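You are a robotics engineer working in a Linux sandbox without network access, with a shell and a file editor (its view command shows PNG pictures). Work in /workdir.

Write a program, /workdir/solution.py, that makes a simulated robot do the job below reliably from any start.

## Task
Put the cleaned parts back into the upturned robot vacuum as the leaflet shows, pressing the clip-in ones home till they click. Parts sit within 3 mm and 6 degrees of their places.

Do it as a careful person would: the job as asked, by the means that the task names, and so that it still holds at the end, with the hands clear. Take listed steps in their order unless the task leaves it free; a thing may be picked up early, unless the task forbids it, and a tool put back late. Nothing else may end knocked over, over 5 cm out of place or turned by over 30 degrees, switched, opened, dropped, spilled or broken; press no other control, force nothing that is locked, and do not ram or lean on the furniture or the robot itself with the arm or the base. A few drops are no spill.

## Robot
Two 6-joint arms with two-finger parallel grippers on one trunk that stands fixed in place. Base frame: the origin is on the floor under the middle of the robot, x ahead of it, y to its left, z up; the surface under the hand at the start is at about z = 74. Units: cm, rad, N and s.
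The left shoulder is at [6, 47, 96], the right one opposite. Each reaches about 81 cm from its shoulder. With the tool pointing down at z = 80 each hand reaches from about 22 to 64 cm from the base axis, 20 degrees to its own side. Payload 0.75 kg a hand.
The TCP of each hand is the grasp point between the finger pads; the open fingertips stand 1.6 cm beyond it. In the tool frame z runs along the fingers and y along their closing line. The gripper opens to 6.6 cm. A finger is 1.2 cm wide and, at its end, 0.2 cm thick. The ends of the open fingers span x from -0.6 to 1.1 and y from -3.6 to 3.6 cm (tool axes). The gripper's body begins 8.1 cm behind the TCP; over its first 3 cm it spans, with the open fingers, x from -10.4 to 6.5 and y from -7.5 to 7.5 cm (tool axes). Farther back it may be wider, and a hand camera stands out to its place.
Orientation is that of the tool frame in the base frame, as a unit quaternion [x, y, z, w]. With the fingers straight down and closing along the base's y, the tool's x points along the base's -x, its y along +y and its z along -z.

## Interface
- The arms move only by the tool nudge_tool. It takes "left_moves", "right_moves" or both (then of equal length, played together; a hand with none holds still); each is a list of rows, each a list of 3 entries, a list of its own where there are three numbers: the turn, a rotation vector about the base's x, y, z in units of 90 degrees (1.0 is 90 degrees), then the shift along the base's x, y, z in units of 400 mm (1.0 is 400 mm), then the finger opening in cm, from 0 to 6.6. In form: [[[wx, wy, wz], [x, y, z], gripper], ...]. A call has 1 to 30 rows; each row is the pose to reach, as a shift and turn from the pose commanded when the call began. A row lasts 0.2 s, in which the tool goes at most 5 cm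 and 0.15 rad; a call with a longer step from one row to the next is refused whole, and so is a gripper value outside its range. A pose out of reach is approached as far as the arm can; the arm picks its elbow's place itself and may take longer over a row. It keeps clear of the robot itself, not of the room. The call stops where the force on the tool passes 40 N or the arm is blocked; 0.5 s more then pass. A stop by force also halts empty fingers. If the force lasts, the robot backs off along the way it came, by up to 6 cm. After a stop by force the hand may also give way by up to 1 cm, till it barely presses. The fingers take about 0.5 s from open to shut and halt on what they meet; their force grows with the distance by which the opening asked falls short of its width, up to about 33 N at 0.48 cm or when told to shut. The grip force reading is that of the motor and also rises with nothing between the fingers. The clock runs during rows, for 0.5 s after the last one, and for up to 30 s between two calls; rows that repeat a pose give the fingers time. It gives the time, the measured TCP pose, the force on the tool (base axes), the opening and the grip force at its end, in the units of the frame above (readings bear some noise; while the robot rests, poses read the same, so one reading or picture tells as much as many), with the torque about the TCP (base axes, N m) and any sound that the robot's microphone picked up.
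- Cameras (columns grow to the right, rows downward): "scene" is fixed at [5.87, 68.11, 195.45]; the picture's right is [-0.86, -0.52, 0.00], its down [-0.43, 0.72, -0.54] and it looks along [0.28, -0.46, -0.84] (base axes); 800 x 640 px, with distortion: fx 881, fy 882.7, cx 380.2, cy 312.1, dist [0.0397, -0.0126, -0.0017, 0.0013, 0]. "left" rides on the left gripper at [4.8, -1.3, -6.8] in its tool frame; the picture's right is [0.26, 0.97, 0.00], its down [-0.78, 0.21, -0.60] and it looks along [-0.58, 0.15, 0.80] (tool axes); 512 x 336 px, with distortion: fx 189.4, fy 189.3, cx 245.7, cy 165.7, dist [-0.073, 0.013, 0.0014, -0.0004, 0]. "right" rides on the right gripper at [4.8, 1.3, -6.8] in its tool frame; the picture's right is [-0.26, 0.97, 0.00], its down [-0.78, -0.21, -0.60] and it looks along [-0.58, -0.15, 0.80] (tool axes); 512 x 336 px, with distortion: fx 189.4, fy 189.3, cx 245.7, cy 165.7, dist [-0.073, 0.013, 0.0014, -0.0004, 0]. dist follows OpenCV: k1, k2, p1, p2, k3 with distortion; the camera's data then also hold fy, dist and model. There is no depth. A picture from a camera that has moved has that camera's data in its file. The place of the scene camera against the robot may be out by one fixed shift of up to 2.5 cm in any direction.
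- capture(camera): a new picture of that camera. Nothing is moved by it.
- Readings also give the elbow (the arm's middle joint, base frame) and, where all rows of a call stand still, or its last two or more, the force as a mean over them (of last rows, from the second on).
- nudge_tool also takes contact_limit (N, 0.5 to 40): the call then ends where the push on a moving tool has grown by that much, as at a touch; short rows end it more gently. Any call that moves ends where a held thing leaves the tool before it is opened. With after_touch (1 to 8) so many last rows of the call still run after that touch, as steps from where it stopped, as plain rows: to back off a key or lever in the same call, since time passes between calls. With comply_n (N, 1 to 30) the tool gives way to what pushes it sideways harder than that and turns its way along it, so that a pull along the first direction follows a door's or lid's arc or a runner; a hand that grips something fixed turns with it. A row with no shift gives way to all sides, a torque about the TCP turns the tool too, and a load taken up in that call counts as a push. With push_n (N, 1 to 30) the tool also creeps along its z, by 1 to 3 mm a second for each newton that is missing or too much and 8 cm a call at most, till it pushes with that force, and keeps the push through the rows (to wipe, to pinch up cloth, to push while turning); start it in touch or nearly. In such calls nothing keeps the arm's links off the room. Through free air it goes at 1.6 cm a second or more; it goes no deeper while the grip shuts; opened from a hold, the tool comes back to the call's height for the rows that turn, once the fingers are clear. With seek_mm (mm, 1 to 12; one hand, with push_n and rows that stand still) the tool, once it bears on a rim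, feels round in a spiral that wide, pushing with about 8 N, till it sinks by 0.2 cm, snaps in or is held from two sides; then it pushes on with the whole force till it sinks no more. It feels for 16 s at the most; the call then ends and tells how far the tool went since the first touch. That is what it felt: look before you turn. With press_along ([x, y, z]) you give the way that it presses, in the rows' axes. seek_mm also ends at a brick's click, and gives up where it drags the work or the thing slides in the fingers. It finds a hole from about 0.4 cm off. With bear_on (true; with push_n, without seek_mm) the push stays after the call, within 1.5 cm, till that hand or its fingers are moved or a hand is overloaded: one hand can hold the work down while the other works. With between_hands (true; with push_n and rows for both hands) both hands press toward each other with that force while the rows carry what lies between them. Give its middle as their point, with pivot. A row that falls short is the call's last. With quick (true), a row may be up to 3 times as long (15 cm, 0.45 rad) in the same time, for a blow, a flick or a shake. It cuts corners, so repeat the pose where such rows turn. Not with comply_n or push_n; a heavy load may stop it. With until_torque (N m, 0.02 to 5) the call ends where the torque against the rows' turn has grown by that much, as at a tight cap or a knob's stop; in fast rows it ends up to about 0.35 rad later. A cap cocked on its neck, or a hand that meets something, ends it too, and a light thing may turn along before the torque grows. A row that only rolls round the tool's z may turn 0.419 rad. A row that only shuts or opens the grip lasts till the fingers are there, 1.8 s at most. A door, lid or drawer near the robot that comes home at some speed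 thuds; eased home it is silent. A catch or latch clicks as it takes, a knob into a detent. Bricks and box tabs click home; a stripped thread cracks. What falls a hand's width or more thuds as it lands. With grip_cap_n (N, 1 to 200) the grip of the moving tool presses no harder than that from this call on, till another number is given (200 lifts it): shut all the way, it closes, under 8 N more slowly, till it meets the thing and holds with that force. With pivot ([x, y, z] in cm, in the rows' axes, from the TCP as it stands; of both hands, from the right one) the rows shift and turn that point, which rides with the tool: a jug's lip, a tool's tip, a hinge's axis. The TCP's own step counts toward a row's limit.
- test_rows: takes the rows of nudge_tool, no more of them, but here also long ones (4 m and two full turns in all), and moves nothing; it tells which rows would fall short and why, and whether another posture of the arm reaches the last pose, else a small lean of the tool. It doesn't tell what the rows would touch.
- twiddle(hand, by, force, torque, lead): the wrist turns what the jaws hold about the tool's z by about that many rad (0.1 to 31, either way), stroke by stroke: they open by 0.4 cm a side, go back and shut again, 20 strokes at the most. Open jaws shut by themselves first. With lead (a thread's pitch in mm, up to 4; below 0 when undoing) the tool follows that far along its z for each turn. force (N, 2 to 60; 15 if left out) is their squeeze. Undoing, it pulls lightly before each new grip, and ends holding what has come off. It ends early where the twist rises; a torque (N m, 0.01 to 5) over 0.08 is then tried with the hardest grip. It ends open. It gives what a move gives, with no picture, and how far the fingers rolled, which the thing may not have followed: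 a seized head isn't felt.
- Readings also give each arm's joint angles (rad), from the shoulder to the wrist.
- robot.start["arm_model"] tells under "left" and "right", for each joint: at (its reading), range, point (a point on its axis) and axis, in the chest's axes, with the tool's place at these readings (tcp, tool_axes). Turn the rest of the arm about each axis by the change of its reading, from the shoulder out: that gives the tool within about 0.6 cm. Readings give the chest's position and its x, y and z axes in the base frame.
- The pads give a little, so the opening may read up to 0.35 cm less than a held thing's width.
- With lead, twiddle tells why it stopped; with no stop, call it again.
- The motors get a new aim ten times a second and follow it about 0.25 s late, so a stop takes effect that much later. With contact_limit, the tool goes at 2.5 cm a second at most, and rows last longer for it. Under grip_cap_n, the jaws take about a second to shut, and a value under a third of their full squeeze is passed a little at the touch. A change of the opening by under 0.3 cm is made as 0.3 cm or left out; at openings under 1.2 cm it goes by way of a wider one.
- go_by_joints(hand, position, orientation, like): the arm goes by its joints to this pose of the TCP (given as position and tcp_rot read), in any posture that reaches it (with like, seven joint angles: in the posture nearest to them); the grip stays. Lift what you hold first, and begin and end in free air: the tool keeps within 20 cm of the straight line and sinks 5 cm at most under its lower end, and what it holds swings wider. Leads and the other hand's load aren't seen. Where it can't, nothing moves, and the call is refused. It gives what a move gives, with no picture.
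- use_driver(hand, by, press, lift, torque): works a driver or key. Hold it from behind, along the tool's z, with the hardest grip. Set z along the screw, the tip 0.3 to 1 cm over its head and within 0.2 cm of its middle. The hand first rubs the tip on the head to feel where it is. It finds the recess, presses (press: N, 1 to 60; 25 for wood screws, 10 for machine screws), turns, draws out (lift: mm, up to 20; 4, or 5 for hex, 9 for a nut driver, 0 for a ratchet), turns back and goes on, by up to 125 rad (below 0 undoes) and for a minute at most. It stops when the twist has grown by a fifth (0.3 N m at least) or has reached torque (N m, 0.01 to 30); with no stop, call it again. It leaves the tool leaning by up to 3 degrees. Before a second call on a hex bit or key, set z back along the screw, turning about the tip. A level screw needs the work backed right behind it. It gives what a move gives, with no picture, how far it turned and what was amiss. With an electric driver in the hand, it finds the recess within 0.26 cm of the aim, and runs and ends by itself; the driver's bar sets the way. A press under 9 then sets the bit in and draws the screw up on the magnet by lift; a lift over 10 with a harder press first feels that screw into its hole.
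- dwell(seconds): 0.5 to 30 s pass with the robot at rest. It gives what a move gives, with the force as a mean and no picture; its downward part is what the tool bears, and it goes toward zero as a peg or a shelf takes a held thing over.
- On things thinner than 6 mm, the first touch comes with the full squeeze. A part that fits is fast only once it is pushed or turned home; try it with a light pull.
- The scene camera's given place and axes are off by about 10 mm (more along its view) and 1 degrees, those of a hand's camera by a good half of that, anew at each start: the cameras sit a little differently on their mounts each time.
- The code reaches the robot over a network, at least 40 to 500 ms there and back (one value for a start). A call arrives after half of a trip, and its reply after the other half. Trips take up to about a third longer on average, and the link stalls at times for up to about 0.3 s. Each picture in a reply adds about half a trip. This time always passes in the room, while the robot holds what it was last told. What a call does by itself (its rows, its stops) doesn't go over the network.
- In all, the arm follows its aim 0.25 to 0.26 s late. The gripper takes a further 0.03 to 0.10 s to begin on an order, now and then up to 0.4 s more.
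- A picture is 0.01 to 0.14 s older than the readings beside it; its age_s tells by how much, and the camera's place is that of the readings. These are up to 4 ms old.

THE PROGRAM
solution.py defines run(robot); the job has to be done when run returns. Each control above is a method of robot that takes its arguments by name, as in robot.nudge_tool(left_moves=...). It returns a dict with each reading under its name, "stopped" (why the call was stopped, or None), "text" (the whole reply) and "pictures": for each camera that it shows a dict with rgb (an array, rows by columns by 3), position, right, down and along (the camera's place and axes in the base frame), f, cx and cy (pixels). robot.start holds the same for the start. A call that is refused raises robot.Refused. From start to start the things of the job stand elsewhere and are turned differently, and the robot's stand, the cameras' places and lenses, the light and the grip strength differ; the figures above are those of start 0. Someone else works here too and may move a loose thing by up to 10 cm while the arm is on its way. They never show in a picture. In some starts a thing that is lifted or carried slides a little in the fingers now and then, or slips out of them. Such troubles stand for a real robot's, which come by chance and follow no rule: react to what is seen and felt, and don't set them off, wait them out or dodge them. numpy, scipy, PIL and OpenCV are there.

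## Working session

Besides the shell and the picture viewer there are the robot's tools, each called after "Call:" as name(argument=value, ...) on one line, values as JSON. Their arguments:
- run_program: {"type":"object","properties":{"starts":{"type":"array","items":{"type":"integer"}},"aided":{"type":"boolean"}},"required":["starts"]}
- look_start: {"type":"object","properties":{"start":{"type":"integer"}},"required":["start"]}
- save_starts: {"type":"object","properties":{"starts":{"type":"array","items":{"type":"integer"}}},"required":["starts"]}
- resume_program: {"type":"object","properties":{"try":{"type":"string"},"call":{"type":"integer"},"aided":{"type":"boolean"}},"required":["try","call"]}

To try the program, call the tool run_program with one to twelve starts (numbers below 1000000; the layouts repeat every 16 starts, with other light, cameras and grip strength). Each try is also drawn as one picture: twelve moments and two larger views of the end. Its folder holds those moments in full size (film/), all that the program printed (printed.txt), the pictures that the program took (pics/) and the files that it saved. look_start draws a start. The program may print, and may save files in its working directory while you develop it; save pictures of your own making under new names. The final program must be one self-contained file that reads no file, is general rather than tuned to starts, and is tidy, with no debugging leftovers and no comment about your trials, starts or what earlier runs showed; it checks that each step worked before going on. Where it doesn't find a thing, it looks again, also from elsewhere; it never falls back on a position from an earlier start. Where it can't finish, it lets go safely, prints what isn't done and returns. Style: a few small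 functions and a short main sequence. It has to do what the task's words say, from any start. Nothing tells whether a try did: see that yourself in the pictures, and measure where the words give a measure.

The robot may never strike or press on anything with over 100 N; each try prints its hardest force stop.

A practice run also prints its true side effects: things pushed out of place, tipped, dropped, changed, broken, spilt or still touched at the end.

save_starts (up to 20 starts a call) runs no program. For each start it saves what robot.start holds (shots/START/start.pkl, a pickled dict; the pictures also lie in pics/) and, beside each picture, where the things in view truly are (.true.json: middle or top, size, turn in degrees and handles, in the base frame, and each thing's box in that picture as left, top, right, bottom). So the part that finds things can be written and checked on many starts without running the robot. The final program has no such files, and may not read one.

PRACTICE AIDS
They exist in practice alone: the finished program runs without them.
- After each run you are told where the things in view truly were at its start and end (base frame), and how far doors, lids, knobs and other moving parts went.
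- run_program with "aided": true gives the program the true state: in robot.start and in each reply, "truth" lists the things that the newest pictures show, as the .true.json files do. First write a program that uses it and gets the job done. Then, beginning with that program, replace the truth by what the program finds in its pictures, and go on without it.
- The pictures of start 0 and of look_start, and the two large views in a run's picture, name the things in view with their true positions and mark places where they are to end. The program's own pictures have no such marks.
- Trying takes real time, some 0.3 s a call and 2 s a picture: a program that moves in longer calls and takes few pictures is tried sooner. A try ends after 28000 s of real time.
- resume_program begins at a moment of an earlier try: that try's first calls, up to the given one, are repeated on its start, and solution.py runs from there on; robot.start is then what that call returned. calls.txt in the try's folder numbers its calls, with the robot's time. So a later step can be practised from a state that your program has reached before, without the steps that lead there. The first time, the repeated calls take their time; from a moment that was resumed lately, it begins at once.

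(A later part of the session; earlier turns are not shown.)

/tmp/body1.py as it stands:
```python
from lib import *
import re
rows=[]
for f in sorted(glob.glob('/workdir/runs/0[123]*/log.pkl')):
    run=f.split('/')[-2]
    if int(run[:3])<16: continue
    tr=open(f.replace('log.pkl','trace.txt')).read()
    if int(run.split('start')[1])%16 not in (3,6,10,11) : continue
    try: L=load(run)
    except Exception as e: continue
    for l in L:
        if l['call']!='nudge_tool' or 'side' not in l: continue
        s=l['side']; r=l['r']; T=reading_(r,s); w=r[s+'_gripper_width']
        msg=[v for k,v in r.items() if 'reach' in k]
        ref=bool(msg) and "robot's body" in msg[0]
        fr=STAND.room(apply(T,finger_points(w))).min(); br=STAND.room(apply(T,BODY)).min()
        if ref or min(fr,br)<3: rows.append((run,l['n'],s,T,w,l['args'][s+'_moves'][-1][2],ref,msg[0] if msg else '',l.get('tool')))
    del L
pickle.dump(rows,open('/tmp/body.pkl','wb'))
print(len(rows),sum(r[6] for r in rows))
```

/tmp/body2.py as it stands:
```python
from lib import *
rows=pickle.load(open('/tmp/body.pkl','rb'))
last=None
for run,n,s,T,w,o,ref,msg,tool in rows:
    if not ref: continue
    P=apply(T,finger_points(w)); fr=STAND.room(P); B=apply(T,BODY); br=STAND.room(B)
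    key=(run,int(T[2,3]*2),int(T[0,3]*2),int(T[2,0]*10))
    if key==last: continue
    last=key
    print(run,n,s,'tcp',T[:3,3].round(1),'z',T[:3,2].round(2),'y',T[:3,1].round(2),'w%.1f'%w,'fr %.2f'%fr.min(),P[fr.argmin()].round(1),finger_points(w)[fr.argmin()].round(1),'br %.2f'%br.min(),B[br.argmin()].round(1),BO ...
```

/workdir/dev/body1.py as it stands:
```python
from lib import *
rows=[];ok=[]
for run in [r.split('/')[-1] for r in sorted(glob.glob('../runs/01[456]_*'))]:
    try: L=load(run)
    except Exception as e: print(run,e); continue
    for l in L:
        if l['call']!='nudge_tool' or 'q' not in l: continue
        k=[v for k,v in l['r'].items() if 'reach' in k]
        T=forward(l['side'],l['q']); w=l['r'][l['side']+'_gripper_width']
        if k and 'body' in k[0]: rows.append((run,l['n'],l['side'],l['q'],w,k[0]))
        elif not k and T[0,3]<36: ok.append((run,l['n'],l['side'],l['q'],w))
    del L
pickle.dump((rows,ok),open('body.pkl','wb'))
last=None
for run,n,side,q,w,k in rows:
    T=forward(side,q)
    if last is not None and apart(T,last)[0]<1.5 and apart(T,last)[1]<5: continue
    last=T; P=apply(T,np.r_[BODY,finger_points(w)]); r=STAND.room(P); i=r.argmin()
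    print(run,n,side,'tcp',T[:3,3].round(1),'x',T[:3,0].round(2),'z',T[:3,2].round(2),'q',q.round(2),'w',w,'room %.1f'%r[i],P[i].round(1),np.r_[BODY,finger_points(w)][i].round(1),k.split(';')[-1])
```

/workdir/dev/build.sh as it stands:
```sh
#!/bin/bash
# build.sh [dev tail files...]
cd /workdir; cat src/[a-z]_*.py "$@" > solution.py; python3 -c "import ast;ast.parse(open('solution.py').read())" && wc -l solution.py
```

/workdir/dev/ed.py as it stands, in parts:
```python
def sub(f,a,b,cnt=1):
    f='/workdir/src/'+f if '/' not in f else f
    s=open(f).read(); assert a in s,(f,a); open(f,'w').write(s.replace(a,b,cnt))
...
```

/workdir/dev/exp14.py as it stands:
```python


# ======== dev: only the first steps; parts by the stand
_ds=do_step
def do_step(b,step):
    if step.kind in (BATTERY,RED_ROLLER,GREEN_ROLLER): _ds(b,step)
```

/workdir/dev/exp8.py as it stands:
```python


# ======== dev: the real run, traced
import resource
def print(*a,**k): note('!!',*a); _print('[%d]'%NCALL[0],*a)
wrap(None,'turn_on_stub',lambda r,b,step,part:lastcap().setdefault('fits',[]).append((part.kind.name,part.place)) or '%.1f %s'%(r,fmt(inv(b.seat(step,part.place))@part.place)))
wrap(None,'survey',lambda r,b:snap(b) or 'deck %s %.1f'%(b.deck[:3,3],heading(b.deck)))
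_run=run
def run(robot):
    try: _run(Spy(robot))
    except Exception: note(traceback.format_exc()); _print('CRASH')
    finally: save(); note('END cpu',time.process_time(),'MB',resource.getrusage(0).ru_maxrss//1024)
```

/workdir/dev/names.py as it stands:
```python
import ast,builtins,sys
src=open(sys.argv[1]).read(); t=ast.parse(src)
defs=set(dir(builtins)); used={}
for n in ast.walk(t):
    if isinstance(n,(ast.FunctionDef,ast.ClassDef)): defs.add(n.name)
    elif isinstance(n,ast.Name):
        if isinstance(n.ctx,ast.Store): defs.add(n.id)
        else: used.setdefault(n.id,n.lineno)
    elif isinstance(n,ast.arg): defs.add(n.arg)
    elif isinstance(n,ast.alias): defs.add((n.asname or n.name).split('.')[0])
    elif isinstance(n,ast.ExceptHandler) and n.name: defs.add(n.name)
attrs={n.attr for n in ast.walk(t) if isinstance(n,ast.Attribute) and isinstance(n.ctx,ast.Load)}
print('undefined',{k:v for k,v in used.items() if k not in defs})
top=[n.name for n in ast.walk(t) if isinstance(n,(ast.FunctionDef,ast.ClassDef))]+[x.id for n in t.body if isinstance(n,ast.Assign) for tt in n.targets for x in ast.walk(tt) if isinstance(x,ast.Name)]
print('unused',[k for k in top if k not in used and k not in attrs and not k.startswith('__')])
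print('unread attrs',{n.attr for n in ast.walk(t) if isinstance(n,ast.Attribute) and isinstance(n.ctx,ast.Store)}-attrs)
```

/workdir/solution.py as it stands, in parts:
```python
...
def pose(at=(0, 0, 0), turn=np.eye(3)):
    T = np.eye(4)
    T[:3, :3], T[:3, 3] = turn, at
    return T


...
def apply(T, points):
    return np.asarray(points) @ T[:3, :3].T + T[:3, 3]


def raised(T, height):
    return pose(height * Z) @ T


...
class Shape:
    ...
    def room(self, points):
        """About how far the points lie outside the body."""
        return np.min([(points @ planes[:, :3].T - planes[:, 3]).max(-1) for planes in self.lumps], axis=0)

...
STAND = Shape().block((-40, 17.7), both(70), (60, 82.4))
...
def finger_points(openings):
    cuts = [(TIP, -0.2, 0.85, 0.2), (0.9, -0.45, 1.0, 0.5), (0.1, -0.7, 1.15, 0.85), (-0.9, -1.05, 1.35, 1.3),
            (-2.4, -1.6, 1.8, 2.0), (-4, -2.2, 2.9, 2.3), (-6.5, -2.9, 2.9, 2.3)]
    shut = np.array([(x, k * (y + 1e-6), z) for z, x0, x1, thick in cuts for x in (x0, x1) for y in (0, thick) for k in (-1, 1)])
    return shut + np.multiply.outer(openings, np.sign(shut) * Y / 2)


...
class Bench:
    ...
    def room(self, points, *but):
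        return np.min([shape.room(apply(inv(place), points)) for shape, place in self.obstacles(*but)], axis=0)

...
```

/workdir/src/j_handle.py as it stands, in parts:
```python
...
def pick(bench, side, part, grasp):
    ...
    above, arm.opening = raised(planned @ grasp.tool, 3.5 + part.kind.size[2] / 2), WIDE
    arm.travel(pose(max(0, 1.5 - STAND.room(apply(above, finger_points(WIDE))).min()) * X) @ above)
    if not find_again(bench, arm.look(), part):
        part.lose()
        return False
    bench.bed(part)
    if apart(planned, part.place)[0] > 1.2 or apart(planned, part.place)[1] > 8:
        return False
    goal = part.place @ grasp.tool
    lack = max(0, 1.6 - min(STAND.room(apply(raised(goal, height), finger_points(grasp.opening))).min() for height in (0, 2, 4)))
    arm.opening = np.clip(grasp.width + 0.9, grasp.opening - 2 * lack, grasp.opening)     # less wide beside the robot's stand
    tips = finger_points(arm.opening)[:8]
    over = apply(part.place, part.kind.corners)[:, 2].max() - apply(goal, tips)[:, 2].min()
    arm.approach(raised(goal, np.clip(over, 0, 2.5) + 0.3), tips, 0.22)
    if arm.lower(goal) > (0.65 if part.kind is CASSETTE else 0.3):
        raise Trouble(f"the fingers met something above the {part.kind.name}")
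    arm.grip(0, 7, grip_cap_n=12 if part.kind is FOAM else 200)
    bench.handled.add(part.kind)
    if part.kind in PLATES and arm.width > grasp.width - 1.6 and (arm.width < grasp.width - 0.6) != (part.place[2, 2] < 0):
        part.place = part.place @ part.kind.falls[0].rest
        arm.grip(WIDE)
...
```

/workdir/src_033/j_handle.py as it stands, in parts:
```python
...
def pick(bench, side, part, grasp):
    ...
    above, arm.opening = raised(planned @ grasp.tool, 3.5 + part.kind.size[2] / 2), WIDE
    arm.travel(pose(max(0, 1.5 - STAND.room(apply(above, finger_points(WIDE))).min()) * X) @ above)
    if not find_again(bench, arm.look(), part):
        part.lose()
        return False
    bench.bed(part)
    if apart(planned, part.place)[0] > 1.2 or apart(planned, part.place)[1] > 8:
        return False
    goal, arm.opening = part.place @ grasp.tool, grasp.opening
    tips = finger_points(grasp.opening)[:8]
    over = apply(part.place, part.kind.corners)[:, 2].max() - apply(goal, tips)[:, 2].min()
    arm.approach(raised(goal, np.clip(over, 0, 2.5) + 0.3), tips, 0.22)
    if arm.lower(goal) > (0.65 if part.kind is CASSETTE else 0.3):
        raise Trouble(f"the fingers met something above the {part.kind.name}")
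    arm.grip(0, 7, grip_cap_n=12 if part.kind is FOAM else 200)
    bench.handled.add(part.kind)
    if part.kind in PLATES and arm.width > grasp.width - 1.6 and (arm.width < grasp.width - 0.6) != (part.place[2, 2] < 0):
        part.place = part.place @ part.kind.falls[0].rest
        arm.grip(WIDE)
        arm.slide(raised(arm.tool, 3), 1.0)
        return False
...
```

```bash
cd /workdir/dev; python3 - <<'E'
from ed import *
sub('j_handle.py',"""    goal = part.place @ grasp.tool
    lack = max(0, 1.6 - min(STAND.room(apply(raised(goal, height), finger_points(grasp.opening))).min() for height in (0, 2, 4)))
    arm.opening = np.clip(grasp.width + 0.9, grasp.opening - 2 * lack, grasp.opening)     # less wide beside the robot's stand
    tips = finger_points(arm.opening)[:8]
""","""    goal, arm.opening = part.place @ grasp.tool, grasp.opening
    if STAND.room(goal[:3, 3]) < 7:     # keep off the robot's stand; the nearer finger pushes the part along as it shuts
        goal = goal @ pose(goal[0, 1] * max(0, (grasp.opening - grasp.width) / 2 - 0.4) * Y)
    tips = finger_points(grasp.opening)[:8]
""")
E
cd ..; dev/build.sh dev/hooks.py dev/trace.py dev/exp14.py dev/exp8.py; python3 dev/names.py solution.py
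```

```text
2045 solution.py
undefined {}
unused []
unread attrs {'n'}
```

Call:
run_program(starts=[166,150,179,147])

```text
start 166: the program ran to its end; ended at 429 s after 289 calls; force stops 0; side effects: none; picture: runs/035_start166/film.png
truly, at the start (base frame, cm): robot vacuum middle [39.0, 3.4, 77.9], turned -84.0 degrees; battery pack middle [23.6, 41.4, 75.0], turned 85.0 degrees; brush roller middle [23.8, -23.5, 75.4], turned -99.0 degrees; brush roller middle [31.1, -24.2, 75.4], turned -96.0 degrees; foam filter middle [38.7, -43.6, 74.6], turned -73.0 degrees; pleated filter middle [24.0, -37.6, 74.7], turned -5.0 degrees; battery cover middle [49.8, 48.8, 74.5], turned 30.0 degrees; drive wheel unit middle [26.1, 29.1, 75.6], turned -159.0 degrees; drive wheel unit middle [36.4, 27.1, 76.7], turned -62.0 degrees; swivel caster middle [36.5, 36.1, 75.7], turned 13.0 degrees; side brush middle [46.7, 32.6, 74.8], turned -138.0 degrees; side brush middle [56.1, 34.0, 74.8], turned 92.0 degrees; roller guard middle [39.7, -26.6, 75.2], turned -85.0 degrees; dust cassette middle [64.7, -14.1, 76.0], turned 39.0 degrees; cassette lid middle [68.3, -28.3, 74.5], turned 77.0 degrees; leaflet middle [69.5, 31.4, 87.3], turned -90.0 degrees
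truly, at the end (base frame, cm): robot vacuum middle [39.0, 3.4, 77.9], turned -84.0 degrees; battery pack middle [32.0, 2.7, 79.2], turned -84.0 degrees; brush roller middle [37.9, 3.3, 80.2], turned -84.0 degrees; brush roller middle [41.1, 3.7, 80.2], turned -84.0 degrees; foam filter middle [38.7, -43.6, 74.6], turned -73.0 degrees; pleated filter middle [24.0, -37.6, 74.7], turned -5.0 degrees; battery cover middle [49.8, 48.8, 74.5], turned 30.0 degrees; drive wheel unit middle [26.1, 29.1, 75.6], turned -159.0 degrees; drive wheel unit middle [36.4, 27.1, 76.7], turned -62.0 degrees; swivel caster middle [36.5, 36.1, 75.7], turned 13.0 degrees; side brush middle [46.7, 32.6, 74.8], turned -138.0 degrees; roller guard middle [39.7, -26.6, 75.2], turned -85.0 degrees; dust cassette middle [64.7, -14.1, 76.0], turned 39.0 degrees; cassette lid middle [68.3, -28.3, 74.5], turned 77.0 degrees; leaflet middle [69.5, 31.4, 87.3], turned -90.0 degrees
[114] the fingers met something above the battery pack

start 150: the program ran to its end; ended at 539 s after 315 calls; force stops 0; side effects: none; picture: runs/035_start150/film.png
truly, at the start (base frame, cm): robot vacuum middle [39.0, 3.4, 77.9], turned -84.0 degrees; battery pack middle [23.6, 41.4, 75.0], turned 85.0 degrees; brush roller middle [23.8, -23.5, 75.4], turned -99.0 degrees; brush roller middle [31.1, -24.2, 75.4], turned -96.0 degrees; foam filter middle [38.7, -43.6, 74.6], turned -73.0 degrees; pleated filter middle [24.0, -37.6, 74.7], turned -5.0 degrees; battery cover middle [49.8, 48.8, 74.5], turned 30.0 degrees; drive wheel unit middle [26.1, 29.1, 75.6], turned -159.0 degrees; drive wheel unit middle [36.4, 27.1, 76.7], turned -62.0 degrees; swivel caster middle [36.5,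 36.1, 75.7], turned 13.0 degrees; side brush middle [46.7, 32.6, 74.8], turned -138.0 degrees; side brush middle [56.1, 34.0, 74.8], turned 92.0 degrees; roller guard middle [39.7, -26.6, 75.2], turned -85.0 degrees; dust cassette middle [64.7, -14.1, 76.0], turned 39.0 degrees; cassette lid middle [68.3, -28.3, 74.5], turned 77.0 degrees
truly, at the end (base frame, cm): robot vacuum middle [39.0, 3.4, 77.9], turned -84.0 degrees; battery pack middle [32.1, 2.6, 79.2], turned -84.0 degrees; brush roller middle [37.9, 3.3, 80.2], turned -84.0 degrees; brush roller middle [41.1, 3.7, 80.2], turned -83.0 degrees; foam filter middle [38.7, -43.6, 74.6], turned -73.0 degrees; pleated filter middle [24.0, -37.6, 74.7], turned -5.0 degrees; battery cover middle [49.8, 48.8, 74.5], turned 30.0 degrees; drive wheel unit middle [26.1, 29.1, 75.6], turned -159.0 degrees; drive wheel unit middle [36.4, 27.1, 76.7], turned -62.0 degrees; swivel caster middle [36.5, 36.1, 75.7], turned 13.0 degrees; side brush middle [46.7, 32.6, 74.8], turned -138.0 degrees; roller guard middle [39.7, -26.6, 75.2], turned -85.0 degrees; dust cassette middle [64.7, -14.1, 76.0], turned 39.0 degrees; cassette lid middle [68.3, -28.3, 74.5], turned 77.0 degrees; leaflet middle [69.5, 31.4, 87.3], turned -90.0 degrees
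[115] the fingers met something above the battery pack
[249] a part is no longer in the fingers

start 179: the program ran to its end; ended at 540 s after 306 calls; force stops 0; side effects: none; picture: runs/035_start179/film.png
truly, at the start (base frame, cm): robot vacuum middle [40.8, -12.5, 77.9], turned -90.0 degrees; battery pack middle [29.5, 9.7, 75.0], turned -57.0 degrees; brush roller middle [23.2, -37.3, 75.4], turned 95.0 degrees; brush roller middle [29.6, -42.2, 75.4], turned -91.0 degrees; foam filter middle [23.6, -49.1, 74.6], turned 78.0 degrees; pleated filter middle [26.7, -60.6, 74.7], turned -123.0 degrees; battery cover middle [39.5, 38.1, 74.5], turned 119.0 degrees; drive wheel unit middle [40.3, 13.3, 75.6], turned 126.0 degrees; drive wheel unit middle [26.3, 22.4, 75.6], turned -131.0 degrees; swivel caster middle [22.0, 7.4, 75.7], turned -42.0 degrees; side brush middle [51.4, 9.1, 74.8], turned -61.0 degrees; side brush middle [53.4, 26.9, 74.8], turned 80.0 degrees; roller guard middle [42.7, -43.7, 75.2], turned -98.0 degrees; dust cassette middle [57.3, -43.4, 76.0], turned 150.0 degrees; cassette lid middle [46.4, -60.3, 74.5], turned -31.0 degrees
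truly, at the end (base frame, cm): robot vacuum middle [40.8, -12.5, 77.9], turned -90.0 degrees; battery pack middle [33.8, -12.5, 79.2], turned -90.0 degrees; brush roller middle [39.6, -12.6, 80.2], turned -90.0 degrees; brush roller middle [42.9, -12.5, 80.2], turned -90.0 degrees; foam filter middle [23.6, -49.1, 74.6], turned 78.0 degrees; pleated filter middle [26.7, -60.6, 74.7], turned -123.0 degrees; battery cover middle [39.5, 38.1, 74.5], turned 119.0 degrees; drive wheel unit middle [40.3, 13.3, 75.6], turned 126.0 degrees; drive wheel unit middle [26.3, 22.4, 75.6], turned -131.0 degrees; swivel caster middle [22.0, 7.4, 75.7], turned -42.0 degrees; side brush middle [51.4, 9.1, 74.8], turned -61.0 degrees; side brush middle [53.4, 26.9, 74.8], turned 80.0 degrees; roller guard middle [42.7, -43.7, 75.2], turned -98.0 degrees; dust cassette middle [57.3, -43.4, 76.0], turned 150.0 degrees; cassette lid middle [46.4, -60.3, 74.5], turned -31.0 degrees
[242] the fingers met something above the red roller

start 147: the program ran to its end; ended at 488 s after 280 calls; force stops 0; side effects: none; picture: runs/035_start147/film.png
truly, at the start (base frame, cm): robot vacuum middle [40.8, -12.5, 77.9], turned -90.0 degrees; battery pack middle [29.5, 9.7, 75.0], turned -57.0 degrees; brush roller middle [23.2, -37.3, 75.4], turned 95.0 degrees; brush roller middle [29.6, -42.2, 75.4], turned -91.0 degrees; foam filter middle [23.6, -49.1, 74.6], turned 78.0 degrees; pleated filter middle [26.7, -60.6, 74.7], turned -123.0 degrees; battery cover middle [39.5, 38.1, 74.5], turned 119.0 degrees; drive wheel unit middle [40.3, 13.3, 75.6], turned 126.0 degrees; drive wheel unit middle [26.3, 22.4, 75.6], turned -131.0 degrees; swivel caster middle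 [22.0, 7.4, 75.7], turned -42.0 degrees; side brush middle [51.4, 9.1, 74.8], turned -61.0 degrees; side brush middle [53.4, 26.9, 74.8], turned 80.0 degrees; roller guard middle [42.7, -43.7, 75.2], turned -98.0 degrees; dust cassette middle [57.3, -43.4, 76.0], turned 150.0 degrees; cassette lid middle [46.4, -60.3, 74.5], turned -31.0 degrees
truly, at the end (base frame, cm): robot vacuum middle [40.8, -12.5, 77.9], turned -90.0 degrees; battery pack middle [33.8, -12.6, 79.2], turned -89.0 degrees; brush roller middle [39.6, -12.6, 80.2], turned -90.0 degrees; brush roller middle [42.9, -12.4, 80.2], turned -90.0 degrees; foam filter middle [23.6, -49.1, 74.6], turned 78.0 degrees; pleated filter middle [26.7, -60.6, 74.7], turned -123.0 degrees; battery cover middle [39.5, 38.1, 74.5], turned 119.0 degrees; drive wheel unit middle [40.3, 13.3, 75.6], turned 126.0 degrees; drive wheel unit middle [26.3, 22.4, 75.6], turned -131.0 degrees; swivel caster middle [22.0, 7.4, 75.7], turned -42.0 degrees; side brush middle [51.4, 9.1, 74.8], turned -61.0 degrees; side brush middle [53.4, 26.9, 74.8], turned 80.0 degrees; roller guard middle [42.7, -43.7, 75.2], turned -98.0 degrees; dust cassette middle [57.3, -43.4, 76.0], turned 150.0 degrees; cassette lid middle [46.4, -60.3, 74.5], turned -31.0 degrees
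[222] the fingers met something above the red roller
```

```bash
cd /workdir; for r in 166 150; do sed -n 2,24p runs/035_start$r/trace.txt | cut -c1-150| sed 's/(.left hand out of reach, approached as far as the arm can.,//' | awk '/check/{exit}1'; done; for r in 179 147; do grep -A24 "choose_route n0 red" runs/035_start$r/trace.txt | cut -c1-170 | sed 's/(.right hand out of reach, approached as far as the arm can.,//'| awk '/check/{exit}1'; done; cd dev;  PYTHONPATH=.:$PYTHONPATH python3 /tmp/body1.py; PYTHONPATH=.:$PYTHONPATH python3 /tmp/body2.py | grep "^035"
```

```text
[97] choose_route n0 battery pack left w3.8 tilt 20/20 turn 0 from [24. 41.] to [32. 2.]
[106] approach n6 [-0. -0.01 0.12] rot [ 0.4 0.3 -0. ]
[109] STOP None [ "row 1 (row 1: the arm would meet the robot's body; short by 0.8 cm and 
[110] STOP None [ "row 1 (row 1: the arm would meet the robot's body; short by 0.4 cm and 
[111] STOP None [ "row 1 (row 1: the arm would meet the robot's body; short by 0.4 cm and 
[112] STOP None [ "row 1 (row 1: the arm would meet the robot's body; short by 0.3 cm and 
[113] STOP None [ "row 1 (row 1: the arm would meet the robot's body; short by 0.4 cm and 
[114] lower n8 above 0.88 off [-0.23 0.17] rot [0.4 0.2 0.1] F [ 2.5 -1.5 -4.3]
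[114] !! the fingers met something above the battery pack
[117] choose_route n0 battery pack left w3.8 tilt -10/-10 turn 0 from [24. 41.] to [32. 2.]
[126] approach n6 [-0.02 -0.03 0.14] rot [-0.1 0. 0. ]
[132] lower n6 above -0.03 off [-0.09 0.06] rot [0.2 0.5 0. ] F [-3.6 0.7 2.2]
[97] choose_route n0 battery pack left w3.8 tilt 20/20 turn 0 from [24. 41.] to [32. 2.]
[107] approach n7 [-0.06 -0. 0.12] rot [-0. 0.3 0.3]
[110] STOP None [ "row 1 (row 1: the arm would meet the robot's body; short by 0.3 cm and 
[111] STOP None [ "row 1 (row 1: the arm would meet the robot's body; short by 0.4 cm and 
[113] STOP None [ "row 1 (row 1: the arm would meet the robot's body; short by 0.3 cm and 
[114] STOP None [ "row 1 (row 1: the arm would meet the robot's body; short by 0.4 cm and 
[115] lower n8 above 0.83 off [-0.21 0.14] rot [0.2 0.5 0.2] F [ 1.8 -1.3 -4.5]
[115] !! the fingers met something above the battery pack
[118] choose_route n0 battery pack left w3.8 tilt -10/-10 turn 0 from [24. 41.] to [32. 2.]
[128] approach n7 [-0.03 0.01 0.01] rot [ 0.1 0.1 -0.2]
[133] lower n5 above 0.04 off [ 0. -0.02] rot [ 0.1 -0. -0.4] F [ 0.1 -1.2 1.8]
[222] choose_route n0 red roller right w2.6 tilt 15/15 turn 0 from [ 23. -37.] to [ 40. -13.]
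[230] approach n6 [-0.03 -0.04 0.07] rot [-0.2 -0.1 -0.1]
[237] STOP None [ "row 1 (row 1: the arm would meet the robot's body; short by 0.3 cm and 0.0 rad)")]
[238] STOP None [ "row 1 (row 1: the arm would meet the robot's body; short by 0.3 cm and 0.0 rad)")]
[239] STOP None [ "row 1 (row 1: the arm would meet the robot's body; short by 0.3 cm and 0.0 rad)")]
[240] STOP None [ "row 1 (row 1: the arm would meet the robot's body; short by 0.3 cm and 0.0 rad)")]
[241] STOP None [ "row 1 (row 1: the arm would meet the robot's body; short by 0.3 cm and 0.0 rad)")]
[242] lower n12 above 0.47 off [-0.17 -0.14] rot [-0.7 0.4 -0.2] F [-0.4 0.2 -2.9]
[242] !! the fingers met something above the red roller
[245] choose_route n0 red roller right w2.6 tilt -10/-10 turn 0 from [ 23. -37.] to [ 40. -13.]
[254] approach n6 [-0.09 -0.03 0.09] rot [-0.3 0.1 -0.2]
[261] lower n7 above -0.01 off [-0.01 -0.06] rot [-0.6 0.4 -0. ] F [-1.7 -2.4 1.2]
[201] choose_route n0 red roller right w2.6 tilt 15/15 turn 0 from [ 24. -37.] to [ 40. -13.]
[209] approach n6 [-0.02 0. 0.12] rot [-0.2 0.3 -0.1]
[219] STOP None [ "row 1 (row 1: the arm would meet the robot's body; short by 0.3 cm and 0.0 rad)")]
[220] STOP None [ "row 1 (row 1: the arm would meet the robot's body; short by 0.3 cm and 0.0 rad)")]
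[221] STOP None [ "row 1 (row 1: the arm would meet the robot's body; short by 0.3 cm and 0.0 rad)")]
[222] lower n13 above 0.45 off [-0.07 -0.08] rot [-0.6 0.8 -0.5] F [-0.3 -1.1 -3.9]
[222] !! the fingers met something above the red roller
[224] choose_route n0 red roller right w2.6 tilt -10/-10 turn 0 from [ 23. -37.] to [ 40. -13.]
[233] approach n6 [-0.04 -0.03 0.15] rot [ 0.3 -0.3 0.4]
[243] lower n10 above 0.05 off [-0.01 -0.02] rot [ 0.2 -0.1 0. ] F [ 0.6 -0.2 3. ]
1853 442
035_start147 219 right tcp [ 24.  -40.1  77. ] z [ 0.02 -0.27 -0.96] y [-1.   -0.1   0.01] w4.4 fr 1.47 [ 19.2 -35.9  82.5] [-2.9  4.5 -6.5] br 2.11 [ 19.8 -30.2  82.8] [-8.3  3.3 -8.3] short by 0.3 cm 
035_start150 110 left tcp [24.4 40.7 77.4] z [ 0.03  0.37 -0.93] y [ 0.99 -0.11 -0.01] w5.6 fr 1.16 [18.9 36.2 82.5] [-2.9 -5.1 -6.5] br 2.25 [19.9 29.4 84.6] [ -8.3  -3.3 -11. ] short by 0.3 cm 
035_start166 109 left tcp [24.4 40.8 77.5] z [ 0.04  0.37 -0.93] y [ 0.99 -0.11 -0.  ] w5.6 fr 1.07 [18.8 36.3 82.5] [-2.9 -5.1 -6.5] br 2.17 [19.9 27.5 83.9] [-10.4  -3.  -11. ] short by 0.8 cm 
035_start166 110 left tcp [24.4 40.8 77.5] z [ 0.04  0.37 -0.93] y [ 0.99 -0.12 -0.  ] w5.6 fr 1.04 [18.7 36.3 82.5] [-2.9 -5.1 -6.5] br 2.13 [19.8 27.5 83.9] [-10.4  -3.  -11. ] short by 0.4 cm 
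035_start179 237 right tcp [ 24.  -40.1  77.1] z [ 0.02 -0.27 -0.96] y [-1.  -0.1  0. ] w4.4 fr 1.39 [ 19.1 -36.   82.6] [-2.9  4.5 -6.5] br 2.04 [ 19.7 -30.2  82.8] [-8.3  3.3 -8.3] short by 0.3 cm 
```

```bash
cd /workdir; cp -r src src_035; cat src/a_geometry.py src/f_calibrate.py; awk 'length>140{print FILENAME": "FNR": "length}' src/*.py
```

```text
"""Put the cleaned parts back into the upturned robot vacuum, in the leaflet's order.

Lengths are in cm and poses are 4 x 4 matrices. Everything is found by fitting edge models to the pictures.
"""
import cv2
import numpy as np
from scipy.optimize import least_squares
from scipy.spatial import ConvexHull

X, Y, Z = np.eye(3)


class Trouble(Exception):
    """A step did not work out."""


# ---------------------------------------------------------------- poses

def unit(v):
    return v / (np.linalg.norm(v, axis=-1, keepdims=True) + 1e-12)


def pose(at=(0, 0, 0), turn=np.eye(3)):
    T = np.eye(4)
    T[:3, :3], T[:3, 3] = turn, at
    return T


def twist(x):
    return pose(x[:3], cv2.Rodrigues(np.array(x[3:], float))[0])


def untwist(T):
    R = T[:3, :3]
    sine = np.array([R[2, 1] - R[1, 2], R[0, 2] - R[2, 0], R[1, 0] - R[0, 1]]) / 2
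    angle = np.arctan2(np.linalg.norm(sine), (np.trace(R) - 1) / 2)
    return np.r_[T[:3, 3], unit(sine) * angle if angle < 3 else cv2.Rodrigues(R.copy())[0][:, 0]]


def spin(axis, degrees):
    return twist(np.r_[0, 0, 0, np.radians(degrees) * np.asarray(axis)])


def inv(T):
    return pose(-T[:3, :3].T @ T[:3, 3], T[:3, :3].T)


def apply(T, points):
    return np.asarray(points) @ T[:3, :3].T + T[:3, 3]


def raised(T, height):
    return pose(height * Z) @ T


def turned(T, degrees, pivot=np.zeros(3)):
    """The pose turned about the vertical through a point of its own."""
    return pose(apply(T, pivot)) @ spin(Z, degrees) @ pose(-apply(T, pivot)) @ T


def apart(A, B):
    """Distance and angle (degrees) between two poses."""
    x = untwist(inv(A) @ B)
    return np.linalg.norm(x[:3]), np.degrees(np.linalg.norm(x[3:]))


def heading(T):
    return np.degrees(np.arctan2(T[1, 0], T[0, 0]))


def loose(shift, turn, T=np.eye(4)):
    """Information matrix of a pose T that may be off by so many cm and degrees, along the axes that T is given in."""
    axes = np.kron(np.eye(2), T[:3, :3])
    return axes.T @ np.diag(1 / np.r_[np.broadcast_to(shift, 3), np.radians(np.broadcast_to(turn, 3))] ** 2) @ axes


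def hinged(shift, turn, T):
    """Like loose, but the turns are about the origin of the frame that T is given in."""
    lever = np.eye(6)
    lever[:3, 3:] = np.cross(T[:3, 3] @ T[:3, :3], np.eye(3)).T
    return lever.T @ loose(shift, turn, T) @ lever


def lying(T, shift=1.0, turn=8.0):
    """The information matrix for a thing that lies on a level surface of known height."""
    return loose((shift, shift, 0.15), (0.7, 0.7, turn), T)


def both(half, middle=0.0):
    return middle - half, middle + half


def lattice(xs, ys, zs):
    return np.stack(np.meshgrid(xs, ys, zs, indexing="ij"), -1).reshape(-1, 3).astype(float)


def steps(half, step):
    return np.arange(-half, half + step / 2, step)


# ---------------------------------------------------------------- calibration

MOUNT_PLAY = loose((0.6, 0.6, 0.8), 0.5)
JOINT_PLAY = np.radians([1.2, 0.7, 0.7, 2.5, 1.2, 2.5])


def fit_mount(side, shots):
    """Where a hand camera sits on its gripper, from pictures of the fingers: the pose and its information."""
    shifts = lattice(steps(2.0, 0.2), steps(1.6, 0.2), steps(2.4, 0.3))
    shots = [(picture, finger_edges(opening)) for picture, opening in shots]
    for picture, _ in shots:
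        picture.place, picture.blocks = nominal_mount(side), []
    score = np.mean([picture.sweep(shape, pose(), shifts, 7) for picture, shape in shots], axis=0)
    score -= 0.003 * (shifts ** 2 @ np.diag(MOUNT_PLAY)[:3])
    best = []
    for _ in range(5):
        start = shifts[score.argmax()]
        score[np.linalg.norm(shifts - start, axis=1) < 0.5] = 0
        best.append([picture.fit(shape, pose(), MOUNT_PLAY, (), (8, 5, 3, 2), pose(start)) for picture, shape in shots])
    fits = max(best, key=lambda fits: sum(fit.quality for fit in fits))
    if np.mean([fit.quality for fit in fits]) < 0.45:
        raise Trouble(f"the {side} camera does not show its fingers")
    info = sum(fit.info for fit in fits) + MOUNT_PLAY
    off = np.linalg.solve(info, sum((fit.info + MOUNT_PLAY) @ untwist(fit.place) for fit in fits))
    return inv(twist(off)) @ nominal_mount(side), info


def whitener(info, shift, turn):
    """A matrix that scales a pose's error to its standard deviations, with a floor under them."""
    return np.linalg.cholesky(np.linalg.inv(np.linalg.inv(info + loose(30, 60)) + np.linalg.inv(loose(shift, turn)))).T


def fit_arms(mounts, views, deck):
    """The joints' zero errors, the cameras' mounts and the deck's place that explain all views of the deck.

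    A view is (side, joint readings, the deck as the camera has it, that fit's information)."""
    sides = list(mounts)
    scales = [whitener(info, 0.03, 0.08) for *_, info in views]
    holds = [whitener(mounts[side][1], 0.04, 0.15) for side in sides]

    def unpack(x):
        arms = {side: (x[4 + 12 * k:][:6], inv(twist(x[10 + 12 * k:][:6])) @ mounts[side][0]) for k, side in enumerate(sides)}
        return arms, deck @ twist(np.r_[x[:3], 0, 0, x[3]])

    def errors(x):
        arms, place = unpack(x)
        seen = [scale @ untwist(inv(T) @ inv(forward(side, q + arms[side][0]) @ arms[side][1]) @ place)
                for (side, q, T, _), scale in zip(views, scales)]
        seen = [e / (1 + (e @ e) / 40) ** 0.4 for e in seen]
        held = [np.r_[x[4 + 12 * k:][:6] / JOINT_PLAY, hold @ x[10 + 12 * k:][:6]] for k, hold in enumerate(holds)]
        return np.concatenate(seen + held + [x[:4] / [5, 5, 0.15, 0.2]])

    found = least_squares(errors, np.zeros(4 + 12 * len(sides)), x_scale="jac")
    return *unpack(found.x), np.linalg.norm(found.fun[:6 * len(views)].reshape(-1, 6), axis=1)


def find_deck(arm):
    """Look ahead of the robot for the vacuum, from more places and for more turns if need be."""
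    for turns in (steps(15, 5), steps(180, 6)):
        for x, y in ((42, -4), (52, -4), (42, 10), (42, -18)):
            arm.travel(arm.facing((x, y, TABLE + DECK_HEIGHT), 32, pitch=5 if x < 50 else 20))
            picture = arm.look()
            guess = pose((x, y, TABLE + DECK_HEIGHT)) @ spin(Z, -90)
            fit = picture.search(DECK, guess, loose(2, 5), 16, turns, tries=6)
            fit = picture.fit(DECK, fit.place, loose(2, 5), (), (8, 5, 3, 2))
            if fit.quality > 0.6 and fit.amount > 100:
                return pose((*fit.place[:2, 3], TABLE + DECK_HEIGHT)) @ spin(Z, heading(fit.place))
    raise Trouble("the vacuum is nowhere to be seen")


def calibrate(arms):
    """Learn each camera's mount and each joint's zero error from views of the deck. Gives the deck's place."""
    mounts, views, deck = {}, [], None
    for arm in arms:
        shots = []
        for opening in (WIDE, 4.4, 2.2):
            arm.grip(opening, 3)
            shots.append((arm.look(), arm.width))
        mounts[arm.side] = fit_mount(arm.side, shots)
        arm.mount = mounts[arm.side][0]
        arm.park()
    for arm in arms:
        deck = find_deck(arm) if deck is None else deck
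        target = deck[:3, 3] + 4 * unit((SHOULDER[arm.side] - deck[:3, 3]) * [1, 1, 0])
        for roll, pitch, turn in ((0, 0, 0), (20, 25, -60), (-20, 10, -125), (0, -15, -30), (-20, 25, 60), (20, 10, 125), (0, 35, 20)):
            choices = [arm.facing(target, far, roll, pitch + more, turn) for more in (0, 10, 20, 30) for far in (22, 27)]
            choices = [T for T in choices if strain(arm.side, T) < 7 and apply(T, TIP * Z)[2] > CRUISE - 3]
            if choices:
                arm.travel(choices[0])
                picture = arm.look()
                fit = picture.search(DECK, deck, loose(2, 5), 5, steps(8, 4))
                fit = picture.fit(DECK, fit.place, loose(2, 5), (), (6, 4, 3, 2))
                if fit.quality > 0.55:
                    views.append((arm.side, arm.q, inv(picture.place) @ fit.place, fit.info))
        arm.park()
    found, deck, errors = fit_arms(mounts, views, deck)
    for arm in arms:
        arm.zero, arm.mount = found[arm.side]
        if sum(view[0] == arm.side and error < 5 for view, error in zip(views, errors)) < 3:
            raise Trouble(f"the {arm.side} arm could not be calibrated")
    return deck
src/j_handle.py: 88: 143
src/k_main.py: 19: 143
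```

```bash
cd /workdir; cat src/i_find.py
```

```text
# ---------------------------------------------------------------- finding the parts

CELL = 0.3


class Part:
    """A part and where it lies; None while that is not known."""

    def __init__(self, kind):
        self.kind, self.place, self.last_seen = kind, None, None
        self.at_bay = self.seated = False

    def lose(self):
        self.last_seen, self.place = self.place[:3, 3], None

    @property
    def on_table(self):
        return self.place is not None and self.kind.heights(self.place)[0] < TABLE + 2.5

    @property
    def fall(self):
        return next((fall for fall in self.kind.falls if fall.rest[2, :3] @ self.place[2, :3] > 0.9), None)

    @property
    def top(self):
        """A point in the middle of the side that is up."""
        if self.place[2, 2] > 0.7:
            return apply(self.place, self.kind.size * Z)
        return np.r_[apply(self.place, self.kind.size * Z / 3)[:2], self.kind.heights(self.place)[1]]


class Bench:
    """What is known of the table: the vacuum, the parts, and the lines round all that lay on it at first."""

    def __init__(self, arms):
        self.arms, self.deck, self.home = {arm.side: arm for arm in arms}, None, None
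        self.parts, self.load, self.bounds, self.surveys = [Part(step.kind) for step in STEPS], None, None, 0
        self.handled = set()        # the kinds that have been in a hand, and so may have fallen over
        self.earlier_clicks = 0     # those of the steps before the present one

    def use(self, side):
        """Hand over to this arm, with the other one out of its way."""
        for arm in self.arms.values():
            if arm.side != side:
                arm.park()
        return self.arms[side]

    def holder(self, step):
        return next((part for part in self.parts if part.kind is step.within), None)

    def seat(self, step, like=None):
        """Where a step's part is to sit; of the two ways round, the one that is more like the given pose."""
        seat = (self.holder(step).place if step.within else self.deck) @ step.seat
        return seat if like is None or like[:3, 0] @ seat[:3, 0] > 0 or len(step.kind.turns) == 1 else seat @ spin(Z, 180)

    def lies(self, kind):
        """The ways that a part may lie, each with how much better than an upright one it has to fit."""
        return [(rest, 0) for rest in kind.rests] + [(fall.rest, 0.1) for fall in kind.falls if kind in self.handled - PLATES]

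    def obstacles(self, *but):
        return [(HULL, self.deck)] + [(part.kind.shape, part.place) for part in self.parts if part.place is not None and part not in but]

    def room(self, points, *but):
        return np.min([shape.room(apply(inv(place), points)) for shape, place in self.obstacles(*but)], axis=0)

    def hiders(self, picture, *but):
        return [(shape, T, 0.0) for shape, T in self.obstacles(*but)[1:] if np.linalg.norm(T[:3, 3] - picture.place[:3, 3]) < 50]

    def bed(self, part):
        """A plate that has turned over seems to lie too low. Fingers that went so deep would take its rim, and not tell it by the width."""
        if part.kind in PLATES & self.handled and abs(part.place[2, 2]) > 0.99:
            part.place = raised(part.place, max(0, self.ground(part.place[:3, 3]) - part.kind.heights(part.place)[0]))

    def mark_bounds(self):
        shapes = [(CASING, self.deck), *self.obstacles()[1:]]
        self.bounds = ConvexHull(np.vstack([apply(place, shape.rows[:, :3])[:, :2] for shape, place in shapes])).equations

    def inset(self, points):
        """How far the table surely reaches all round these points."""
        return -(points[..., :2] @ self.bounds[:, :2].T + self.bounds[:, 2]).max(-1)

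    def ground(self, point):
        """The height of the table or the deck under a point."""
        return TABLE + DECK_HEIGHT * (np.linalg.norm(point[:2] - self.deck[:2, 3]) < RADIUS + 0.8)

    @property
    def clicks(self):
        """How many catches have been heard to take, less those that have popped out again."""
        return sum(arm.clicks for arm in self.arms.values())

    @property
    def clicked(self):
        return self.clicks > self.earlier_clicks

    @property
    def casing(self):
        return [(CASING, self.deck, 0.0)]


def resting(kind, place):
    """The information matrix for a loose part: level on the table, but maybe propped up on the vacuum."""
    return lying(place) if kind.heights(place)[0] < TABLE + 2.5 else loose((1, 1, 0.4), (5, 5, 8), place)


def top_view(pictures, points, hiders):
    """For each picture, which of these points it shows from above, their colours, and how much they count."""
    for picture in pictures:
        steep = unit(picture.place[:3, 3] - points)[:, 2]
        near = np.flatnonzero(steep > 0.6)
        seen, px = picture.shows(points[near], hiders)
        x, y = np.round(px[seen]).astype(int).T
        yield near[seen], picture.rgb[y, x], np.float32(steep[near[seen]] ** 6)


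def tone_map(views, tone, grid):
    """How much each place has the tone. A dark part, unlike a shadow or the floor, is also much darker than what lies around it."""
    sums = np.zeros((3, grid.size // 3))
    for cells, rgb, weight in views:
        sums[:, cells] += weight * np.array([likeness(rgb, TONES[tone], 1.3)[0], rgb.mean(1), np.ones(len(rgb))])
    like, grey = np.float32(sums[:2] / (sums[2] + 1e-6)).reshape(2, *grid.shape[:2])
    around = cv2.morphologyEx(cv2.GaussianBlur(grey, (0, 0), 1), cv2.MORPH_CLOSE, cv2.getStructuringElement(cv2.MORPH_ELLIPSE, (33, 33)))
    return like * np.clip((0.75 - grey / (around + 0.05)) / 0.3, 0, 1) if tone == DARK else like


def footprint(size, turn):
    """A template that asks for a rectangle's tone within it and against that tone around it."""
    line = steps(np.ceil((np.hypot(*size) / 2 + 1.5) / CELL) * CELL, CELL)
    out = (np.abs(apply(spin(Z, -turn), lattice(line, line, [0]))[:, :2]) - np.array(size) / 2).max(1).reshape(len(line), -1)
    inner, ring = out < 0, (out > 0.5) & (out < 1.4)
    return np.float32(inner / inner.sum() - ring / ring.sum())


def candidates(kind, rest, tones, grid, count):
    """Places where the map of the kind's tone looks most like its footprint."""
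    size = np.abs(rest[:2, :3]) @ (kind.blob or kind.size)
    turns = np.arange(0, 180, 12)
    scores = np.array([cv2.filter2D(tones, -1, footprint(size, turn), borderType=cv2.BORDER_REPLICATE) for turn in turns])
    best = scores.max(0)
    for _ in range(count):
        at = np.unravel_index(best.argmax(), best.shape)
        if best[at] < 0.08:
            return
        yield pose(grid[at]) @ spin(Z, turns[scores[:, at[0], at[1]].argmax()]) @ rest
        best[np.linalg.norm(grid - grid[at], axis=-1) < max(size) / 2 + 1] = 0


def good_views(kind, place, pictures, hiders):
    """The pictures that show most of a part, the best first."""
    points = apply(place, lattice(*[np.linspace(-0.5, 0.5, 3)] * 2, (0.5, 1)) * kind.size)
    shares = [picture.shows(points, hiders)[0].mean() for picture in pictures]
    worth = [share ** 2 * unit(p.place[:3, 3] - place[:3, 3])[2] / np.linalg.norm(p.place[:3, 3] - place[:3, 3])
             for p, share in zip(pictures, shares)]
    return [pictures[k] for k in np.argsort(worth)[::-1] if shares[k] > 0.6 and worth[k] > 0.4 * max(worth)][:3]


def shades(picture, place, points):
    """How bright these points of a part look; not a number where the picture doesn't show them."""
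    seen, px = picture.shows(apply(place, points))
    return np.where(seen, picture.sample(px[None])[0].mean(1), np.nan)


def floor_label(place, pictures):
    """How little blue the floor looks in the cassette's half for the filters, which bears a white label."""
    points, blue = apply(place, lattice(steps(2, 0.5) + 2.93, steps(1.5, 0.5), [0.3])), [0.5]
    for picture in pictures:
        seen, px = picture.shows(points, [(CASSETTE.shape, place, 0.0)])
        blue += list(likeness(picture.sample(px[None])[0], TONES[STEEL], 1.3)[0][seen])
    return -np.mean(blue)


def lettering(place, pictures):
    """How much ink the battery's label has in the half where its long word should stand."""
    points = lattice(np.arange(-1.8, -0.25, 0.1), (-0.55, -0.1, 0, 0.1, 0.55), [2.03])
    columns = np.vstack([shades(picture, place, points).reshape(-1, 5) for picture in pictures])
    ink = 1 - columns[:, 1:4].mean(1) / columns[:, ::4].mean(1)
    return np.mean([0.2, *ink[np.isfinite(ink)]])


def vanes(place, pictures):
    """How sharply a roller's vanes show along the V that they should form."""
    x, turn = np.meshgrid(steps(5.5, 0.25), steps(44, 4))
    turn = np.radians(turn + 3.2 * (np.abs(x) - 2.8))
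    points = np.stack([x, 1.25 * np.sin(turn), 1.4 + 1.25 * np.cos(turn)], -1).reshape(-1, 3)
    jumps = [np.diff(np.log(0.02 + shades(picture, place, points)).reshape(x.shape), axis=0) for picture in pictures]
    return np.nan_to_num(np.vstack(jumps)).clip(-0.15, 0.15).mean(1).var()


WAY_ROUND = {CASSETTE: floor_label, BATTERY: lettering, GREEN_ROLLER: vanes, RED_ROLLER: vanes}


def examine(kind, place, pictures, hiders, span=0.6, turns=(0,)):
    """Fit a part in the picture that shows it best, and judge that fit by the others too. None if none shows it."""
    views = good_views(kind, place, pictures, hiders)
    if not views:
        return None
    fit = views[0].search(kind.shape, place, resting(kind, place), span, turns, hiders)
    fits = [fit] + [picture.fit(kind.shape, fit.place, lying(fit.place, 0.25, 2), hiders, (4, 3, 2)) for picture in views[1:]]
    fit.quality = sum(f.quality * f.amount for f in fits) / (sum(f.amount for f in fits) + 1e-6) / kind.usual
    if kind in WAY_ROUND and place[2, 2] > 0.7:
        fit.place = max(fit.place, fit.place @ spin(Z, 180), key=lambda place: WAY_ROUND[kind](place, views))
    return fit


def overlap(kind, place, other):
    points = apply(inv(other.place) @ place, lattice(*[(-0.3, 0, 0.3)] * 2, [0.5]) * kind.size)
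    return np.any(np.all(np.abs(points - other.kind.size * Z / 2) < other.kind.size / 2 + [0, 0, 1], axis=1))


PLAIN_FACES = {BATTERY: [-1], PLEATED: [-1], CASSETTE: [-1], BRUSH: [1], LID: [1, -1]}


def wrong_face(kind, place, picture):
    """Whether the face that is up is plain where it should not be, or the reverse. That also tells the lid from the open cassette."""
    up = round(place[2, 2])
    seen, px = picture.shows(apply(place, lattice(*[steps(0.7, 0.2)] * 2, [up > 0]) * kind.corners[-1]))
    if kind not in PLAIN_FACES or not up or not seen.any():
        return False
    rgb = picture.sample(px[None])[0][seen]
    plain = rgb.mean(1).std() < 0.2 * rgb.mean() and likeness(rgb, TONES[kind.tone], 1.7)[0].mean() > 0.75
    return plain != (up in PLAIN_FACES[kind])


def stands_out(bench, kind, place, picture):
    """Whether a fit on the deck rests there and covers some of the plain deck, so that it isn't just a dark bay."""
    points = apply(place, lattice(*[np.linspace(-0.4, 0.4, 5)] * 2, (0.2, 0.8)) * kind.size)
    eye, local = (apply(inv(bench.deck), p) for p in (picture.place[:3, 3], points))
    behind = eye + (local - eye) * eye[2] / (eye[2] - local[:, 2:])
    plain = np.all([(np.abs(behind[:, :2] - np.mean(bay, 1)) > np.ptp(bay, axis=1) / 2 + 0.3).any(1) for bay in BAYS], axis=0)
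    seen, px = picture.shows(points[plain])
    covered = likeness(picture.sample(px[None])[0], TONES[DARK], 1.3)[0][seen] if seen.any() else np.zeros(1)
    return kind.tone != DARK or (local[:, 2].min() < 2.2 and plain.mean() > 0.3 and covered.mean() > 0.6)


def sightings(bench, kinds, pictures, ground):
    """Fits for parts of these kinds that lie on the table, or on the deck if that is the ground."""
    eyes, views = np.array([picture.place[:2, 3] for picture in pictures]), {}
    xs, ys = (np.arange(low - 24, high + 30, CELL) for low, high in zip(eyes.min(0), eyes.max(0)))
    grid = lattice(xs, ys, [ground]).reshape(len(xs), len(ys), 3)
    free = bench.room(grid + 0.9 * Z) > 0.3
    for kind, rest, handicap in [(kind, *lie) for kind in kinds for lie in bench.lies(kind)]:
        height = round(np.abs(rest[2, :3]) @ kind.size - 0.3)
        if height not in views:
            views[height] = list(top_view(pictures, grid.reshape(-1, 3) + height * Z, bench.casing))
        span, turns, tones = 1.2, kind.doubt(rest), free * tone_map(views[height], kind.tone, grid)
        if kind in bench.handled:
            span, turns = 2 if ground == TABLE else 3.5, range(0, 180 if round(rest[2, 2]) else 360, 7)
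            tones *= (grid[..., 0] < bench.deck[0, 3] + 18) | (bench.inset(grid) > -2)      # the leaflet's pictures look like parts
        for place in candidates(kind, rest, tones, grid, 4 if kind.tone != DARK else 16 if handicap else 8):
            fit = examine(kind, place, pictures, bench.casing, span, turns)
            if fit is not None and fit.quality > 0.65 + handicap and bench.ground(fit.place[:3, 3]) == ground:
                fit.quality, view = fit.quality - handicap, good_views(kind, place, pictures, bench.casing)[0]
                if not (kind in bench.handled and wrong_face(kind, fit.place, view)):
                    if ground == TABLE or stands_out(bench, kind, fit.place, view):
                        yield fit, kind


def take_stock(bench, pictures):
    """Bring the loose parts' places up to date, and look for those whose place isn't known."""
    for part in bench.parts:
        if part.on_table:
            fit = examine(part.kind, part.place, pictures, bench.casing + bench.hiders(pictures[0], part))
            if fit is not None and fit.quality > 0.55:
                part.place = fit.place
            elif fit is not None:
                part.lose()
    missing = [part for part in bench.parts if part.place is None]
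    fallen = {part.kind for part in missing if part.last_seen is not None and part.last_seen[2] > TABLE + 3}
    found = [*sightings(bench, {part.kind for part in missing}, pictures, TABLE), *sightings(bench, fallen, pictures, TABLE + DECK_HEIGHT)]
    for fit, kind in sorted(found, key=lambda pair: -pair[0].quality):
        wanted = [part for part in missing if part.kind is kind and part.place is None]
        if wanted and not any(overlap(kind, fit.place, other) for other in bench.parts if other.place is not None):
            wanted[0].place = fit.place
    return found


def photograph(bench, side, targets, distance):
    """Pictures of these points, from above."""
    arm, pictures = bench.use(side), []
    arm.opening = WIDE
    for target in targets:
        choices = [arm.facing(target, distance + more, 0, pitch) for more in (0, 7) for pitch in (5, 15, 25, 35, 45, -10, -25)]
        choices = [T for T in choices if strain(side, T) < 6 and STAND.room(apply(T, np.r_[BODY, finger_points(WIDE)])).min() > 2]
        if choices:
            arm.travel(choices[0])
            pictures.append(arm.look())
    return pictures


def survey(bench):
    """Look over the whole table on both sides of the vacuum; each later time from closer by and from other places."""
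    pictures, again = [], bench.surveys > 0
    middle = bench.deck[:3, 3] - DECK_HEIGHT * Z + again * 3 * NOISE[bench.surveys] * [1, 1, 0]
    around = [(x, y) for k, y in enumerate((52, 36, 21)) for x in (-15, 2, 19)[::1 - 2 * (k % 2)]] + [(-19, 5)]
    for side in SHOULDER:
        pictures += photograph(bench, side, [middle + (x, -MIRROR[side] * y, 0) for x, y in around], 25 if again else 30)
    bench.surveys += 1
    take_stock(bench, pictures)


def nearer_side(point):
    return "left" if point[1] > 0 else "right"


def look_around(bench, point, offsets, distance):
    pictures = photograph(bench, nearer_side(point), np.array(offsets) + (*point[:2], bench.ground(point)), distance)
    if pictures:
        take_stock(bench, pictures)


def locate(bench, part):
    """Look where a part lies now. What has gone from its place is sought close by, and this part then all over the table."""
    if part.on_table:
        look_around(bench, part.place[:3, 3], [(0, 0, 0)], 22)
    for other in bench.parts:
        for offsets in ([(0, 0, 0)], [(6, 8, 0), (6, -8, 0), (-7, 0, 0)]):
            if other.place is None and other.last_seen is not None:
                look_around(bench, other.last_seen, offsets, 26)
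        if other is not part:
            other.last_seen = None
    if part.place is None:
        survey(bench)
    if part.place is None:
        part.at_bay = part.kind in bench.handled    # it may have dropped in
        raise Trouble(f"the {part.kind.name} was not found")
```

```bash
cd /workdir; dev/build.sh dev/hooks.py dev/trace.py dev/exp8.py; python3 dev/names.py solution.py
```

```text
2039 solution.py
undefined {}
unused []
unread attrs {'n'}
```

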